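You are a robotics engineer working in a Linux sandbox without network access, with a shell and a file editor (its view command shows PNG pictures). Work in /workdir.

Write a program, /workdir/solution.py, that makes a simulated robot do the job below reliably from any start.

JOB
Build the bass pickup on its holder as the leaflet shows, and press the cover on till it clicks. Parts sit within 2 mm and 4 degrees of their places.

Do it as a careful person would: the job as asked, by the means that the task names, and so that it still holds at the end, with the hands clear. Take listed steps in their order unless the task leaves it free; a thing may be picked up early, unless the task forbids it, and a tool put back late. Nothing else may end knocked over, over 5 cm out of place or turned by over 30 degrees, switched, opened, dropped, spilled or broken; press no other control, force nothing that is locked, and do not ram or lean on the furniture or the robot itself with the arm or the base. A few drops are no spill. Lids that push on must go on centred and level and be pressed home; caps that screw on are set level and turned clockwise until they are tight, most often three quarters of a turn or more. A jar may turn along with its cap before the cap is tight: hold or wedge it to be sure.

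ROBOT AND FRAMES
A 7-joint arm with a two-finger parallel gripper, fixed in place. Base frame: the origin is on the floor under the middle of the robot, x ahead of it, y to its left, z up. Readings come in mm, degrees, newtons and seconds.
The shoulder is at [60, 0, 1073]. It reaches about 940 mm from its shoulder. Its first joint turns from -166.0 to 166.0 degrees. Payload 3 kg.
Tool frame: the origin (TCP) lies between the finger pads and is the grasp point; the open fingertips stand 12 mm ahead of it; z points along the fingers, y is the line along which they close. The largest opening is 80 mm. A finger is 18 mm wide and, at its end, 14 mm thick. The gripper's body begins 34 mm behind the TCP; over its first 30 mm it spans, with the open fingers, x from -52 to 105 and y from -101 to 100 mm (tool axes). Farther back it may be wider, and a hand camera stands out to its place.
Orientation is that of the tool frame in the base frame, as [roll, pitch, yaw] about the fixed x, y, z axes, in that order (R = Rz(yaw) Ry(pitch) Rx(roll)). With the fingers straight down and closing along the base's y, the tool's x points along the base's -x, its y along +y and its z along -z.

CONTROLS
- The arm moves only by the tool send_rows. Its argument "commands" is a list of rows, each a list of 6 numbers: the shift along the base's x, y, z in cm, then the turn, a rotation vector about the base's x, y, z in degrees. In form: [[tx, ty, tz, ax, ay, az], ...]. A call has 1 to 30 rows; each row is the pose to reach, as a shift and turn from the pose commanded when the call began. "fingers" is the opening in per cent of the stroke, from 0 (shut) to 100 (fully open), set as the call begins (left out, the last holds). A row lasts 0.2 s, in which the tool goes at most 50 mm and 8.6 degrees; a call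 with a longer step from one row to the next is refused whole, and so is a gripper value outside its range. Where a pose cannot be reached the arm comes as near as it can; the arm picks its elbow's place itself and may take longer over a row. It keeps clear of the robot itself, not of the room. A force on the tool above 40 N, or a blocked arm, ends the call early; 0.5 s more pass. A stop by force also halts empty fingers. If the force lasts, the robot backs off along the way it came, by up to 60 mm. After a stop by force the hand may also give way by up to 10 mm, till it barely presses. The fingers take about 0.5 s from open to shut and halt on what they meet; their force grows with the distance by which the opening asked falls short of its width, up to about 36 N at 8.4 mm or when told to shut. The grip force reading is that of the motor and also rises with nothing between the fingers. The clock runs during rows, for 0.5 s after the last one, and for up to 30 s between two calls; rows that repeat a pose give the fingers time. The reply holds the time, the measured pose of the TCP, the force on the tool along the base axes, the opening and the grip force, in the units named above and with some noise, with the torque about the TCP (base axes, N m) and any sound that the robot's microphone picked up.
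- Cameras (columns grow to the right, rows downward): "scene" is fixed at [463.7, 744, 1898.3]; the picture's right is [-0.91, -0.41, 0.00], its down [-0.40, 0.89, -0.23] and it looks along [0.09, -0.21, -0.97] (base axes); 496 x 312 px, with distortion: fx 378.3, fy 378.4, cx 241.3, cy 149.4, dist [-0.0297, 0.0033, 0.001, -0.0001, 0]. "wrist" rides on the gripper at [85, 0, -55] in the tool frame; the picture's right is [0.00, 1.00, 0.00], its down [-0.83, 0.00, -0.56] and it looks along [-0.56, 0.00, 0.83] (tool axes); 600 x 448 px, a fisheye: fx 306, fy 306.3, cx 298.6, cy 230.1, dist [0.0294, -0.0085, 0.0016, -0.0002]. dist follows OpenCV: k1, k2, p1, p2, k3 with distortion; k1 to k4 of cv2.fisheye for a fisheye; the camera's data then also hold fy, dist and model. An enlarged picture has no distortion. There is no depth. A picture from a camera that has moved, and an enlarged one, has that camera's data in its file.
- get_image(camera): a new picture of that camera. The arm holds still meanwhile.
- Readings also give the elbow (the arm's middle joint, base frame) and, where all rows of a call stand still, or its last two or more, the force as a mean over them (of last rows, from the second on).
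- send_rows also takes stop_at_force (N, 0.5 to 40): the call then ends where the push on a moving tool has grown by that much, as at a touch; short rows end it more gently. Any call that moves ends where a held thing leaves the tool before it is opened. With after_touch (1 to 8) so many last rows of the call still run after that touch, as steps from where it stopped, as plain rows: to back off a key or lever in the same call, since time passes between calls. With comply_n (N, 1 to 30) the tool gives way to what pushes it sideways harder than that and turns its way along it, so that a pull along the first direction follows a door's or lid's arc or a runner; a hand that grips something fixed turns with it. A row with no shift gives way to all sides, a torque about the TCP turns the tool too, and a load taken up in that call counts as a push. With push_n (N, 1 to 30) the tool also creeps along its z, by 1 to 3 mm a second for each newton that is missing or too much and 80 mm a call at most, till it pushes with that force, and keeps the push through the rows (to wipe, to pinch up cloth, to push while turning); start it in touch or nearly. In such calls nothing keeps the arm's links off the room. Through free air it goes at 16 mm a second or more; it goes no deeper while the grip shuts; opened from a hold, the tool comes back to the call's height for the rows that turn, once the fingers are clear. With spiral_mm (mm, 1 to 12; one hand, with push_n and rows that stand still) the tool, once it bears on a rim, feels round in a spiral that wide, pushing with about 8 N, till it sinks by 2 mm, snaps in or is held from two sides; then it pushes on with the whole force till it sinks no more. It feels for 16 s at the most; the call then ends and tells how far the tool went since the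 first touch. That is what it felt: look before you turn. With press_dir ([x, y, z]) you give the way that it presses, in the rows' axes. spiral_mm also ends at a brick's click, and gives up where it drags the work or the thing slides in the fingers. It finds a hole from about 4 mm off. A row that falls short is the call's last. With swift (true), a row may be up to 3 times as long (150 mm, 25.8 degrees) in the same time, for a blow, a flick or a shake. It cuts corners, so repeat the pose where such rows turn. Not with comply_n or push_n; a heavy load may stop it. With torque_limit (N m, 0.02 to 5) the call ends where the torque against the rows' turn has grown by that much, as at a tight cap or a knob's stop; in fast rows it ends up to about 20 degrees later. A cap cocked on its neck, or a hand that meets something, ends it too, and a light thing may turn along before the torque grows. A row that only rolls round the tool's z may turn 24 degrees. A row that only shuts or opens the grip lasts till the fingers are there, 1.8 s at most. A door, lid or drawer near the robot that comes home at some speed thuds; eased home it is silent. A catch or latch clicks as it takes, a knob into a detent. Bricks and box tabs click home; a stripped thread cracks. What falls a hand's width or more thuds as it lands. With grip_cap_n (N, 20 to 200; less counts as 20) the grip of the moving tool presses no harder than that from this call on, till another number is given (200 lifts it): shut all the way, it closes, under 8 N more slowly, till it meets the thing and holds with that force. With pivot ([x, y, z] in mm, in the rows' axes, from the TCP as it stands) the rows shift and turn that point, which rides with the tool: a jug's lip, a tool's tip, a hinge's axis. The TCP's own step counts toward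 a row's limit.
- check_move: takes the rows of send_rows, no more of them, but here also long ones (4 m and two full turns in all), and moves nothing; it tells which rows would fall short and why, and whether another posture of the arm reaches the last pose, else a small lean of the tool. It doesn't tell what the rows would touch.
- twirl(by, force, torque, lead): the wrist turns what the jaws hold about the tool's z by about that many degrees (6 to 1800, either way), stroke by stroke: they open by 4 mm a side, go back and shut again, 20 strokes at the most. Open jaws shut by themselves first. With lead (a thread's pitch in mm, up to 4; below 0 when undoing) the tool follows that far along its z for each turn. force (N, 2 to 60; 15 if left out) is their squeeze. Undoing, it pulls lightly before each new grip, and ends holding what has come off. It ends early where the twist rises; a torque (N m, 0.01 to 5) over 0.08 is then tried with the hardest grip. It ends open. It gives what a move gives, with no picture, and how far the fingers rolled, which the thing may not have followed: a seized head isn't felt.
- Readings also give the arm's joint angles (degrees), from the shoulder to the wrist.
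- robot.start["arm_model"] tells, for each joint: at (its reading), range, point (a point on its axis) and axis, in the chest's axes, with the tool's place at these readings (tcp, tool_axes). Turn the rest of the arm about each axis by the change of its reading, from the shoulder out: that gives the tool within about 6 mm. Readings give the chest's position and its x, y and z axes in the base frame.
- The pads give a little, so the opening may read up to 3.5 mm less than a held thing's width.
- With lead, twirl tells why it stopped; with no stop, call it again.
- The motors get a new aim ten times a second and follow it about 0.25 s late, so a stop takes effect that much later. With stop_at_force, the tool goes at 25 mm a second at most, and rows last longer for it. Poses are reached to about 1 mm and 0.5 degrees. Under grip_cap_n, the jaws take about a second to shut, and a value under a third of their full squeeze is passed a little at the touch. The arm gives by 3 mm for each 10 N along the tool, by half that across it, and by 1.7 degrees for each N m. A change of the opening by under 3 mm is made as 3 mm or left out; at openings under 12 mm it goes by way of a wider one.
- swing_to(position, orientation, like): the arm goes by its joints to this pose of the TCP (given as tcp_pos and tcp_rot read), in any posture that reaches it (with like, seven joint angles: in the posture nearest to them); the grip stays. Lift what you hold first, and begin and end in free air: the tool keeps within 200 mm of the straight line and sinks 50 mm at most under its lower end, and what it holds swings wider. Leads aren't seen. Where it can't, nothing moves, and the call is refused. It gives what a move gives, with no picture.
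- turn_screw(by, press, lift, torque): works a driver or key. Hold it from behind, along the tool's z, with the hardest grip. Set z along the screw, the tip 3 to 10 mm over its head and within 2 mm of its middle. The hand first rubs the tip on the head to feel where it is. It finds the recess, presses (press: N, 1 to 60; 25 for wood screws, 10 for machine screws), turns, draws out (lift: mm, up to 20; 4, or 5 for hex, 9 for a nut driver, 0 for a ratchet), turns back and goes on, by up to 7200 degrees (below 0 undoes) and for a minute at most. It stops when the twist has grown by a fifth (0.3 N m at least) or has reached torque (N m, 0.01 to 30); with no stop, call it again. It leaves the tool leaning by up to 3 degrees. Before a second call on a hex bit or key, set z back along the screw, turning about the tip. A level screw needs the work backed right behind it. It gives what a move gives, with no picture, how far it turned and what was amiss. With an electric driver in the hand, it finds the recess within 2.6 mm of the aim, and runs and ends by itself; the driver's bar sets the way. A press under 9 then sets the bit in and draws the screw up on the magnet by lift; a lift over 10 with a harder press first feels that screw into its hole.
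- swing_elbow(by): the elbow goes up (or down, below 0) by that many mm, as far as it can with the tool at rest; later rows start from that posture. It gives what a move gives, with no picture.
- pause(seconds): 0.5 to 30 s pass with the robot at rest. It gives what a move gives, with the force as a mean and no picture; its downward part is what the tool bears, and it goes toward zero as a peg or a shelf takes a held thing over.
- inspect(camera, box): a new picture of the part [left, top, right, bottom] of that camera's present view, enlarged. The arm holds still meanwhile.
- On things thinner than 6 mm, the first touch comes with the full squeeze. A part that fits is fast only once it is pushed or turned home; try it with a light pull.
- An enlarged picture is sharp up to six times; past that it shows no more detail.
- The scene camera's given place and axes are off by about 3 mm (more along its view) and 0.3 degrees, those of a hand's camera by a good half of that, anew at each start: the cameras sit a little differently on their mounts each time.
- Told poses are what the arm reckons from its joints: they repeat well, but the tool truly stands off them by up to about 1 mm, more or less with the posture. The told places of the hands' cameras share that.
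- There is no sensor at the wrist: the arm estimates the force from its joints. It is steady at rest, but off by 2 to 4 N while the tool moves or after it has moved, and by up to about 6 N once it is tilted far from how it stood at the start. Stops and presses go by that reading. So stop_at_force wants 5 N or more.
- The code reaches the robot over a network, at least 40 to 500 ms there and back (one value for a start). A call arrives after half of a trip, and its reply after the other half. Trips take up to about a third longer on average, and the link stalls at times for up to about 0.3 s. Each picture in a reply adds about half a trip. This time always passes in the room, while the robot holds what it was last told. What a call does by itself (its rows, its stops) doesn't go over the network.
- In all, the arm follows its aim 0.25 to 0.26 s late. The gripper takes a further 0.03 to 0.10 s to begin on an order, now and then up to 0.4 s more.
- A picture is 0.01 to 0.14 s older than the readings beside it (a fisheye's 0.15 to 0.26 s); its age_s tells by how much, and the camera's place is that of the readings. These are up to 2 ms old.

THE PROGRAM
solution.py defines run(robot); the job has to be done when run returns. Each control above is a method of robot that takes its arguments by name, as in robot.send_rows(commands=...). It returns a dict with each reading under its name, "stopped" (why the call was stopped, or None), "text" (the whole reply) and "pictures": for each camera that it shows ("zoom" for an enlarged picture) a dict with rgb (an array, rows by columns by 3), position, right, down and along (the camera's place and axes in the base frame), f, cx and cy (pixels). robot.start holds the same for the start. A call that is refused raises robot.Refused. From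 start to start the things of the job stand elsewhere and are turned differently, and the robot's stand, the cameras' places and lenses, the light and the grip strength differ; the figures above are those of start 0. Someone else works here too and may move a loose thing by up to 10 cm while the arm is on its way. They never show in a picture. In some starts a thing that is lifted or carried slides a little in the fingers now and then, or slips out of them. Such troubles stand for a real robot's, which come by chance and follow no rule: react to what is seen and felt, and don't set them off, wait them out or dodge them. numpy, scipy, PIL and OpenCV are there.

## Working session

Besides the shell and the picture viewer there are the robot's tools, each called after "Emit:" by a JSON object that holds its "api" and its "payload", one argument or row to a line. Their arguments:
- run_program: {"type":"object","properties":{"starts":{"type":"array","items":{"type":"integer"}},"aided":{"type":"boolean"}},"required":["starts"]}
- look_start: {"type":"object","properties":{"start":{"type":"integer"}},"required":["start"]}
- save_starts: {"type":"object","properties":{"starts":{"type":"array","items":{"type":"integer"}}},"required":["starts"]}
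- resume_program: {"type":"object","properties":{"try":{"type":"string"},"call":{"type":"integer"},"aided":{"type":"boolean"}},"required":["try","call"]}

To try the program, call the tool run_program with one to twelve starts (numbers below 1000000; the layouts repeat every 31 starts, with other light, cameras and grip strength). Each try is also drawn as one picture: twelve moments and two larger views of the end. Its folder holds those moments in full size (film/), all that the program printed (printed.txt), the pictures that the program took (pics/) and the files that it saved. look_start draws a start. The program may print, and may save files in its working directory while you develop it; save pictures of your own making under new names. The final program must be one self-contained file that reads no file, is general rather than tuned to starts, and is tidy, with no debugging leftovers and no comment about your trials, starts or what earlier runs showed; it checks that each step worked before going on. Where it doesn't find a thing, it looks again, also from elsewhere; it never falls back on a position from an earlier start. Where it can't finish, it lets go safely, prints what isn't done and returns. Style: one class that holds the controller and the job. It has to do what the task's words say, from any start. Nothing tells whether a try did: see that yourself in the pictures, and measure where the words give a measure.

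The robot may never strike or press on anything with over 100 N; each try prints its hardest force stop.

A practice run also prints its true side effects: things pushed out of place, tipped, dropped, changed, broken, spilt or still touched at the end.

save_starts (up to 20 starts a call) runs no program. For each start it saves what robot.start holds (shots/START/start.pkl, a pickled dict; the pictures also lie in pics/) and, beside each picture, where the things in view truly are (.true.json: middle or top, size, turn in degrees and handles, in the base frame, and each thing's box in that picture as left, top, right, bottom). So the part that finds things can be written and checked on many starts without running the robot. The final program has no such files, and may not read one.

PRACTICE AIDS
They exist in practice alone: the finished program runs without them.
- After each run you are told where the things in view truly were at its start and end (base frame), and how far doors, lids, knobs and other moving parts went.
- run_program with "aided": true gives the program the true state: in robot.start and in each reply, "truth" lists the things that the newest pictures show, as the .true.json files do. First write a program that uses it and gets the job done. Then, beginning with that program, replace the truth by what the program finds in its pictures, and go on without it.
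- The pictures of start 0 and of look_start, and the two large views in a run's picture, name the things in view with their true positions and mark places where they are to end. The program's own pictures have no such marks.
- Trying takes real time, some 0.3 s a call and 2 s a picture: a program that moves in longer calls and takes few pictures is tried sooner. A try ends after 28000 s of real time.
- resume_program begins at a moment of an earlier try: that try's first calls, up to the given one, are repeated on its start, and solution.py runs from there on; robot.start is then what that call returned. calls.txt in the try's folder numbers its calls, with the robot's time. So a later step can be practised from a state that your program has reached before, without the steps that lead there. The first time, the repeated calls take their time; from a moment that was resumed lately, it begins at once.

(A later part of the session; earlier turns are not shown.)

```bash
cd /workdir; sed -n 360,700p src/f_job.py
```

```text
        return [T @ turn for T in places for turn in spins(180)
                if all(norm((T - other)[:2, 3]) > 9 for other in taken)]

    def picks(self, part, others, firm):
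        """The grasps that the hand and the arm can take, the best first."""
        kind, options = KINDS[part.shape.name], []
        lying = spun(part.T, self.fixtures[0].T[:3, 0]) if part.shape is POLE else part.T
        for turn, way in product(kind.alike, kind.grips):
            T = lying @ turn
            frame = T @ way.frame
            if tilt(frame) > 45 or firm > way.firm or part.shape is POLE and abs(frame[2, 1]) > 0.15:
                continue
            for (k, squeeze), offset, pitch in product(enumerate(squeezes(part.shape, T, way)), way.offsets, PITCHES):
                grasp = grasp_pose(way, offset, pitch)
                cost = 0.03 * (abs(offset) + abs(pitch - kind.pitch)) + 0.02 * tilt(frame) + 1.5 * k
                options.append(Record(T=T, squeeze=squeeze, grasp=grasp, way=way, tool=T @ squeeze @ grasp,
                                      cost=cost, opening=None))
        options = self.reachable(options, HOVER - 15)
        queue = [(pick.cost, k) for k, pick in enumerate(options)]
        while queue:
            pick = options[(k := heappop(queue)[1])]
            if pick.opening:
                yield pick
                continue
            for stroke in (10, 5):
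                room = room_for(hand(raised(pick.tool, 2.5), pick.way.width + stroke, stroke), others)
                if room > (2 if stroke == 10 else 0.5):
                    pick.opening = pick.way.width + stroke
                    pick.cost += 3 / min(room, 3) - stroke / 10
                    heappush(queue, (pick.cost, k))
                    break

    def placings(self, part, pick, targets, rise):
        """The targets (pose, cost) at which the grasp can let go of the part, the best first."""
        others = self.things(but=part)
        places = self.reachable([Record(T=T, tool=T @ pick.grasp, cost=cost) for T, cost in targets], rise)
        for place in places:
            place.room = room_for(hand(raised(place.tool, 2), pick.way.width + 6, 6), others)
            if place.room > 0.5:
                place.cost += 2 / min(place.room, 2) + 0.002 * abs(place.posture - pick.posture).sum()
                yield place

    def best_seat(self, part, pick):
        kind = KINDS[part.shape.name]
        targets = [(raised(T, kind.drop), 0) for T in self.seats(part) if pick.way.firm]
        return min(self.placings(part, pick, targets, kind.entry + 20 - kind.drop),
                   key=lambda place: place.cost, default=None)

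    def best_spot(self, part, pick):
        """A free spot on the bench to set the part down on, from where it can be taken well."""
        setting = setting_down(part.shape, pick)
        area, others, targets = self.work_area() @ pose(UP * -BENCH), self.things(but=part), []
        for x, y, turn in product(range(-100, 181, 28), range(-100, 101, 25), range(0, 360, 40)):
            spot = area @ pose((x, y, 0), UP * turn)
            body = thing(part.shape, spot @ setting.rests)
            if self.is_bare(body) and (room := gap(body, others, 30)) > 8:
                targets.append((spot @ setting.T, 0.005 * self.range_of(spot) - 0.1 * room))
        places = (place for place in self.placings(part, pick, targets, HOVER - 15) if place.room > 2)
        for place in islice(places, 40):
            place.rests = place.T @ inv(setting.T) @ setting.rests
            if self.grasp_cost(part, place.rests) < 4 + 3 * pick.way.hangs:
                return place
        return None

    def range_of(self, T):
        return norm(T[:2, 3] - self.arm.points[0, :2])

    def grasp_cost(self, part, T):
        """How hard it would be to grasp the part at T: firmly if it is upright, else so as to right it."""
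        upright = any(tilt(T @ turn) < 45 for turn in KINDS[part.shape.name].alike)
        picks = self.picks(thing(part.shape, T), self.things(but=part), firm=upright)
        return next((pick.cost for pick in picks if upright or setting_down(part.shape, pick).cost < 100), 12)

    def plan_seating(self, part):
        """A grasp with which the part can be taken and seated, or None."""
        plans = []
        for pick in islice(self.picks(part, self.things(but=part), firm=True), 60):
            if place := self.best_seat(part, pick):
                plans.append((pick.cost + place.cost, len(plans), pick))
            if len(plans) == 4:
                break
        return min(plans)[2] if plans else None

    def plan_moving(self, part):
        """A grasp with which the part can be set down upright on a free spot, or None."""
        picks = sorted(islice(self.picks(part, self.things(but=part), firm=False), 100),
                       key=lambda pick: pick.cost + 0.1 * setting_down(part.shape, pick).cost)
        return next((pick for pick in picks[:3] + picks[3::12] if self.best_spot(part, pick)), None)

    def plan(self, part):
        return part.shape is ORDER[len(self.built)] and self.plan_seating(part) or self.plan_moving(part)

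    def hooks(self, part):
        """Ways to set the corner of one open finger on the part's top, in a hole if it has one; the best first."""
        points, options = points_of(part), []
        top = pose((*middle(part.shape, part.T)[:2], BENCH + np.ptp(points[:, 2])))
        for x, turn, pitch, roll in product(KINDS[part.shape.name].catches, range(0, 360, 8),
                                            (15, 35, 45, 52, 59, 66), (20, -20, 8, -8)):
            tool = top @ pose(part.T[:3, 0] * (x, x, 0), UP * turn) @ hook_pose(pitch, roll)
            options.append(Record(tool=tool, cost=0.02 * (pitch + abs(x)) + 8 / abs(roll)))
        return (hook for hook in self.reachable(options, 12, least=-2)
                if room_for(hand(hook.tool, 80), self.things(but=part)) > 2)

    def plan_drag(self, part):
        """A hook and a pull that bring the part within the hand's reach, or nearer to it."""
        hooks, others, drags = list(islice(self.hooks(part), 40)), self.things(but=part), []
        least = min(6, gap(thing(part.shape, raised(part.T, 2)), others) - 1)
        for pull in PULLS if hooks else ():
            path = [thing(part.shape, pose(pull * share + UP * 2) @ part.T) for share in np.linspace(0.1, 1, 10)]
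            slides = self.is_bare(path[-1]) and all(gap(body, others) > least for body in path)
            if slides and (hook := self.hook_for(pull, hooks, others)):
                cost = 0.3 * hook.cost + 0.02 * self.range_of(path[-1].T) - 0.05 * gap(path[-1], others, 30)
                pick = next(self.picks(thing(part.shape, pose(pull) @ part.T), others, firm=False), None)
                drags.append(Record(hook=hook, pull=pull, cost=cost + (pick.cost if pick else 12)))
        return min(drags, key=lambda drag: drag.cost, default=None)

    def hook_for(self, pull, hooks, others):
        """The first of the hooks from which arm and hand can make the pull, or None."""
        paths = np.array([[pose(pull * share) @ hook.tool for share in np.linspace(0, 1, 6)] for hook in hooks])
        starts = np.repeat([hook.posture for hook in hooks], 6, 0)
        postures, reached = follow(self.arm, starts, np.concatenate(paths))
        rooms = np.where(reached, self.arm_room(postures), -np.inf).reshape(-1, 6)
        clear = rooms.min(1) > np.minimum(rooms[:, 0] - 1, 4)
        return next((hook for hook, path, usable in zip(hooks, paths, clear)
                     if usable and all(room_for(hand(T, 80), others) > 2 for T in path)), None)

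    def blocker_of(self, part):
        """The loose part that lies on this one or keeps the fingers from it, or None."""
        neighbours = [other for other in self.loose if other is not part]
        if pick := next(self.picks(part, self.fixtures + self.built, firm=False), None):
            bodies = hand(pick.tool, pick.opening, 10)
            return min((other for other in neighbours if gap(other, bodies) < 3),
                       key=lambda other: gap(other, bodies), default=None)
        return None

    # -------------------------------------------------------- handling

    def examine(self, part):
        """Looks at the part from close by. Returns the last view and a grasp, or None for the grasp."""
        views = self.behold(part, self.plan(part))
        self.locate(part, views, rough=True)
        return views[-1], self.plan(part)

    def take(self, part, pick, view):
        """Grips the part and lifts it."""
        part.T, part.pick = pick.T, pick
        self.travel(pick.posture, raised(pick.tool, HOVER - 15))
        self.move(raised(pick.tool, 24), rest=3, opening=pick.opening)
        self.feel(raised(pick.tool, 2), pace=3)
        self.locate(part, [view, self.look_at(part)])
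        if self.feel(part.T @ pick.squeeze @ pick.grasp) > 2.5:
            raise InterruptedError(f"something keeps the fingers from the {part.shape.name}")
        self.send(np.zeros((1, 6)), opening=0)
        if not pick.way.least < self.opening < pick.way.width + 1.5:
            self.set_fingers(pick.opening)
            self.decoys.append(part)
            raise InterruptedError(f"the fingers missed the {part.shape.name}")
        offset = step_between(inv(pick.grasp), inv(self.tool) @ part.T @ pick.squeeze)
        part.in_hand = nudged(inv(pick.grasp), offset * (1, 0, 1, 0, 1, 0))
        self.held, self.loose = part, [other for other in self.loose if other is not part]
        self.move(raised(self.aim, 8), pace=4)
        self.move(raised(self.aim, HOVER - 8))

    def let_go(self):
        """Opens the fingers a little, lifts them clear and opens them wide."""
        part, self.held = self.held, None
        part.T = self.tool @ part.in_hand
        self.set_fingers(part.pick.way.width + 6)
        self.move(raised(self.aim, 24), pace=8)
        self.move(raised(self.aim, 16), opening=80, rest=1)

    def put_down(self):
        """Sets the held part down on a free spot of the bench."""
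        part = self.held
        if (place := self.best_spot(part, part.pick)) is None:
            raise RuntimeError(f"there is no free spot for the {part.shape.name}")
        self.travel(place.posture, raised(place.tool, HOVER - 15))
        held = fit_held(part, self.tool, self.look_at(self.bodies_at(self.tool)[-1]))
        part.in_hand = inv(self.tool) @ held.T if held.score > SEEN else part.in_hand
        goal = place.T @ inv(part.in_hand)
        self.move(raised(goal, 10))
        self.feel(raised(goal, -1), force=6)
        self.let_go()
        part.T = place.rests
        self.loose.append(part)

    def drag(self, hook, pull):
        """Draws a part over the bench with one finger, and looks where it has come to lie."""
        self.travel(hook.posture, raised(hook.tool, 12))
        self.feel(raised(hook.tool, -5), force=6, pace=1)
        self.move(raised(self.aim, -1), rest=1)
        self.feel(pose(pull) @ self.aim, force=18, pace=4)
        self.move(raised(self.aim, 25), pace=6)
        self.viewpoints = cycle(VIEWPOINTS)
        self.survey()

    def seat(self, place):
        """Carries the held part to its seat, sets it in and checks that it sits there."""
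        part, kind, base = self.held, KINDS[self.held.shape.name], self.base_of(self.held)
        seat = inv(base.T) @ raised(place.T, -kind.drop)
        self.travel_beside(place.posture, raised(place.tool, kind.entry + 20 - kind.drop))
        side_view = self.sight(base, seat)
        self.move(raised(base.T @ seat, kind.entry + 16) @ inv(part.in_hand))
        for shift in ((0, 0), (0, 0), (0.9, 0), (-0.9, 0), (0, 0.8), (0, -0.8)):
            self.move(raised(base.T @ seat, kind.entry + 4) @ inv(part.in_hand), pace=8)
            self.sight(base, seat, [side_view])
            self.line_up(raised(base.T @ seat @ pose((*shift, 0)), kind.entry + 1.5))
            if self.feel(raised(self.aim, kind.drop - kind.entry - 2.5), force=8, pace=1.5) < 2.6 + kind.proud:
                break
            self.move(raised(self.aim, kind.entry / 2), pace=4)
        else:
            self.shaken = True
            self.move(raised(self.aim, 30), pace=8)
            self.put_down()
            raise InterruptedError(f"the {part.shape.name} does not go into its seat")
        self.let_go()
        part.T = base.T @ seat
        (self.built if self.sits(part, [self.look_at(part, margin=25)]) else self.loose).append(part)

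    def sits(self, part, views):
        """Whether the views show the part in the seat where it is supposed to be. Notes where it is."""
        kind, seat = KINDS[part.shape.name], part.T
        result = fit_resting(part, views, [other for other in self.built if other is not part])
        ends = np.outer(SIDES, AHEAD * part.shape.size[0]) + UP * part.shape.size[2] / 2
        miss = apply(result.T, ends) - apply(seat, ends)
        good = norm(miss[:, :2], axis=1).max() < 2 and miss[:, 2].max() < 1.8 + kind.proud and tilt(result.T) < 5
        if result.score > SEEN and not (good and part.shape is POLE):
            part.T = levelled(result.T) if good else result.T
        return good and result.score > SEEN

    def review(self):
        """After a knock, counts the uppermost parts as loose again, till one is seen to sit in its place."""
        while self.shaken and self.built and not self.sits(self.built[-1], self.behold(self.built[-1])):
            self.loose.append(self.built.pop())
        self.shaken = False

    def press_cover(self):
        """Presses on the cover's long edges, beside the pole pieces, harder each time till it clicks."""
        back = raised(self.built[-1].T, COVER.size[2])
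        touches = self.reachable([Record(tool=back @ turn @ tip_pose(pitch), cost=0.02 * pitch)
                                  for turn, pitch in product(spins(180), (0, 10, 20, 30))], 20)
        if not touches:
            raise RuntimeError("the fingers cannot reach the cover")
        touch = touches[0]
        self.set_fingers(13)
        self.travel(touch.posture, raised(touch.tool, 20))
        for force in (32, 35, 38):
            self.move(raised(touch.tool, 4))
            self.feel(raised(touch.tool, -20), force, pace=1)
            self.clicked = bool(re.search("heard:.*(snap|click)", self.reply["text"]))
            if self.clicked:
                return
        self.move(raised(touch.tool, 25), pace=8)
        self.loose.append(self.built.pop())
        print("Trying again: the cover did not click.")

    def advance(self):
        """Seats the next part, or first makes that possible: by moving it, or what is in its way."""
        form = ORDER[len(self.built)]
        if not self.held:
            parts = [part for part in self.loose if part.shape is form]
            if not parts:
                raise InterruptedError(f"the {form.name} was not found")
            part = max(parts, key=lambda part: part.score)
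            view, pick = self.examine(part)
            if not pick and (blocker := self.blocker_of(part)):
                part = blocker
                view, pick = self.examine(part)
            if not pick:
                if (drag := self.plan_drag(part)) is None:
                    self.decoys.append(part)
                    raise InterruptedError(f"the {part.shape.name} cannot be reached")
                return self.drag(drag.hook, drag.pull)
            self.take(part, pick, view)
        place = self.held.shape is form and self.best_seat(self.held, self.held.pick)
        return self.seat(place) if place else self.put_down()

    def lift(self):
        self.move(raised(self.aim, max(0, BENCH + 95 - self.aim[2, 3])), pace=10)

    def recover(self):
        """Lifts the hand clear and, if it is empty, looks over the bench anew."""
        self.lift()
        if not self.fixtures:
            self.find_fixtures()
        if not self.held:
            self.review()
            self.survey()
        self.mishap = None

    def withdraw(self):
        """Sets down whatever is still held, and takes the open hand clear."""
        with suppress(InterruptedError, RuntimeError):
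            if self.held:
                self.put_down()
        with suppress(InterruptedError):
            if self.held:
                self.feel(raised(self.aim, BENCH - lowest(self.bodies_at(self.aim)[-1])), pace=5)
                self.let_go()
        with suppress(InterruptedError):
            self.lift()
            self.set_fingers(80)

    def build(self):
        """Works on till the cover clicks, or till many steps in a row have brought nothing."""
        best = idle = 0
        while not self.clicked:
            try:
                if self.mishap or self.bare is None:
                    self.recover()
                if len(self.built) < len(ORDER):
                    self.advance()
                else:
                    self.press_cover()
            except InterruptedError as mishap:
                print(f"Trying again: {mishap}.")
                self.mishap = mishap
            idle += 1
            if len(self.built) > best:
                best, idle, self.viewpoints = len(self.built), 0, cycle(VIEWPOINTS)
            if idle == PATIENCE:
                raise RuntimeError(self.mishap or "the next part does not go into its seat")

    def run(self):
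        try:
            self.build()
            print("The pickup is built, and its cover has clicked home.")
        except RuntimeError as trouble:
            left = [f"seat the {form.name}" for form in ORDER[len(self.built):]] + ["press the cover home"]
            print(f"Giving up: {trouble}. Not done: {', '.join(left)}.")
        self.withdraw()


def run(robot):
    PickupBuilder(robot).run()
```

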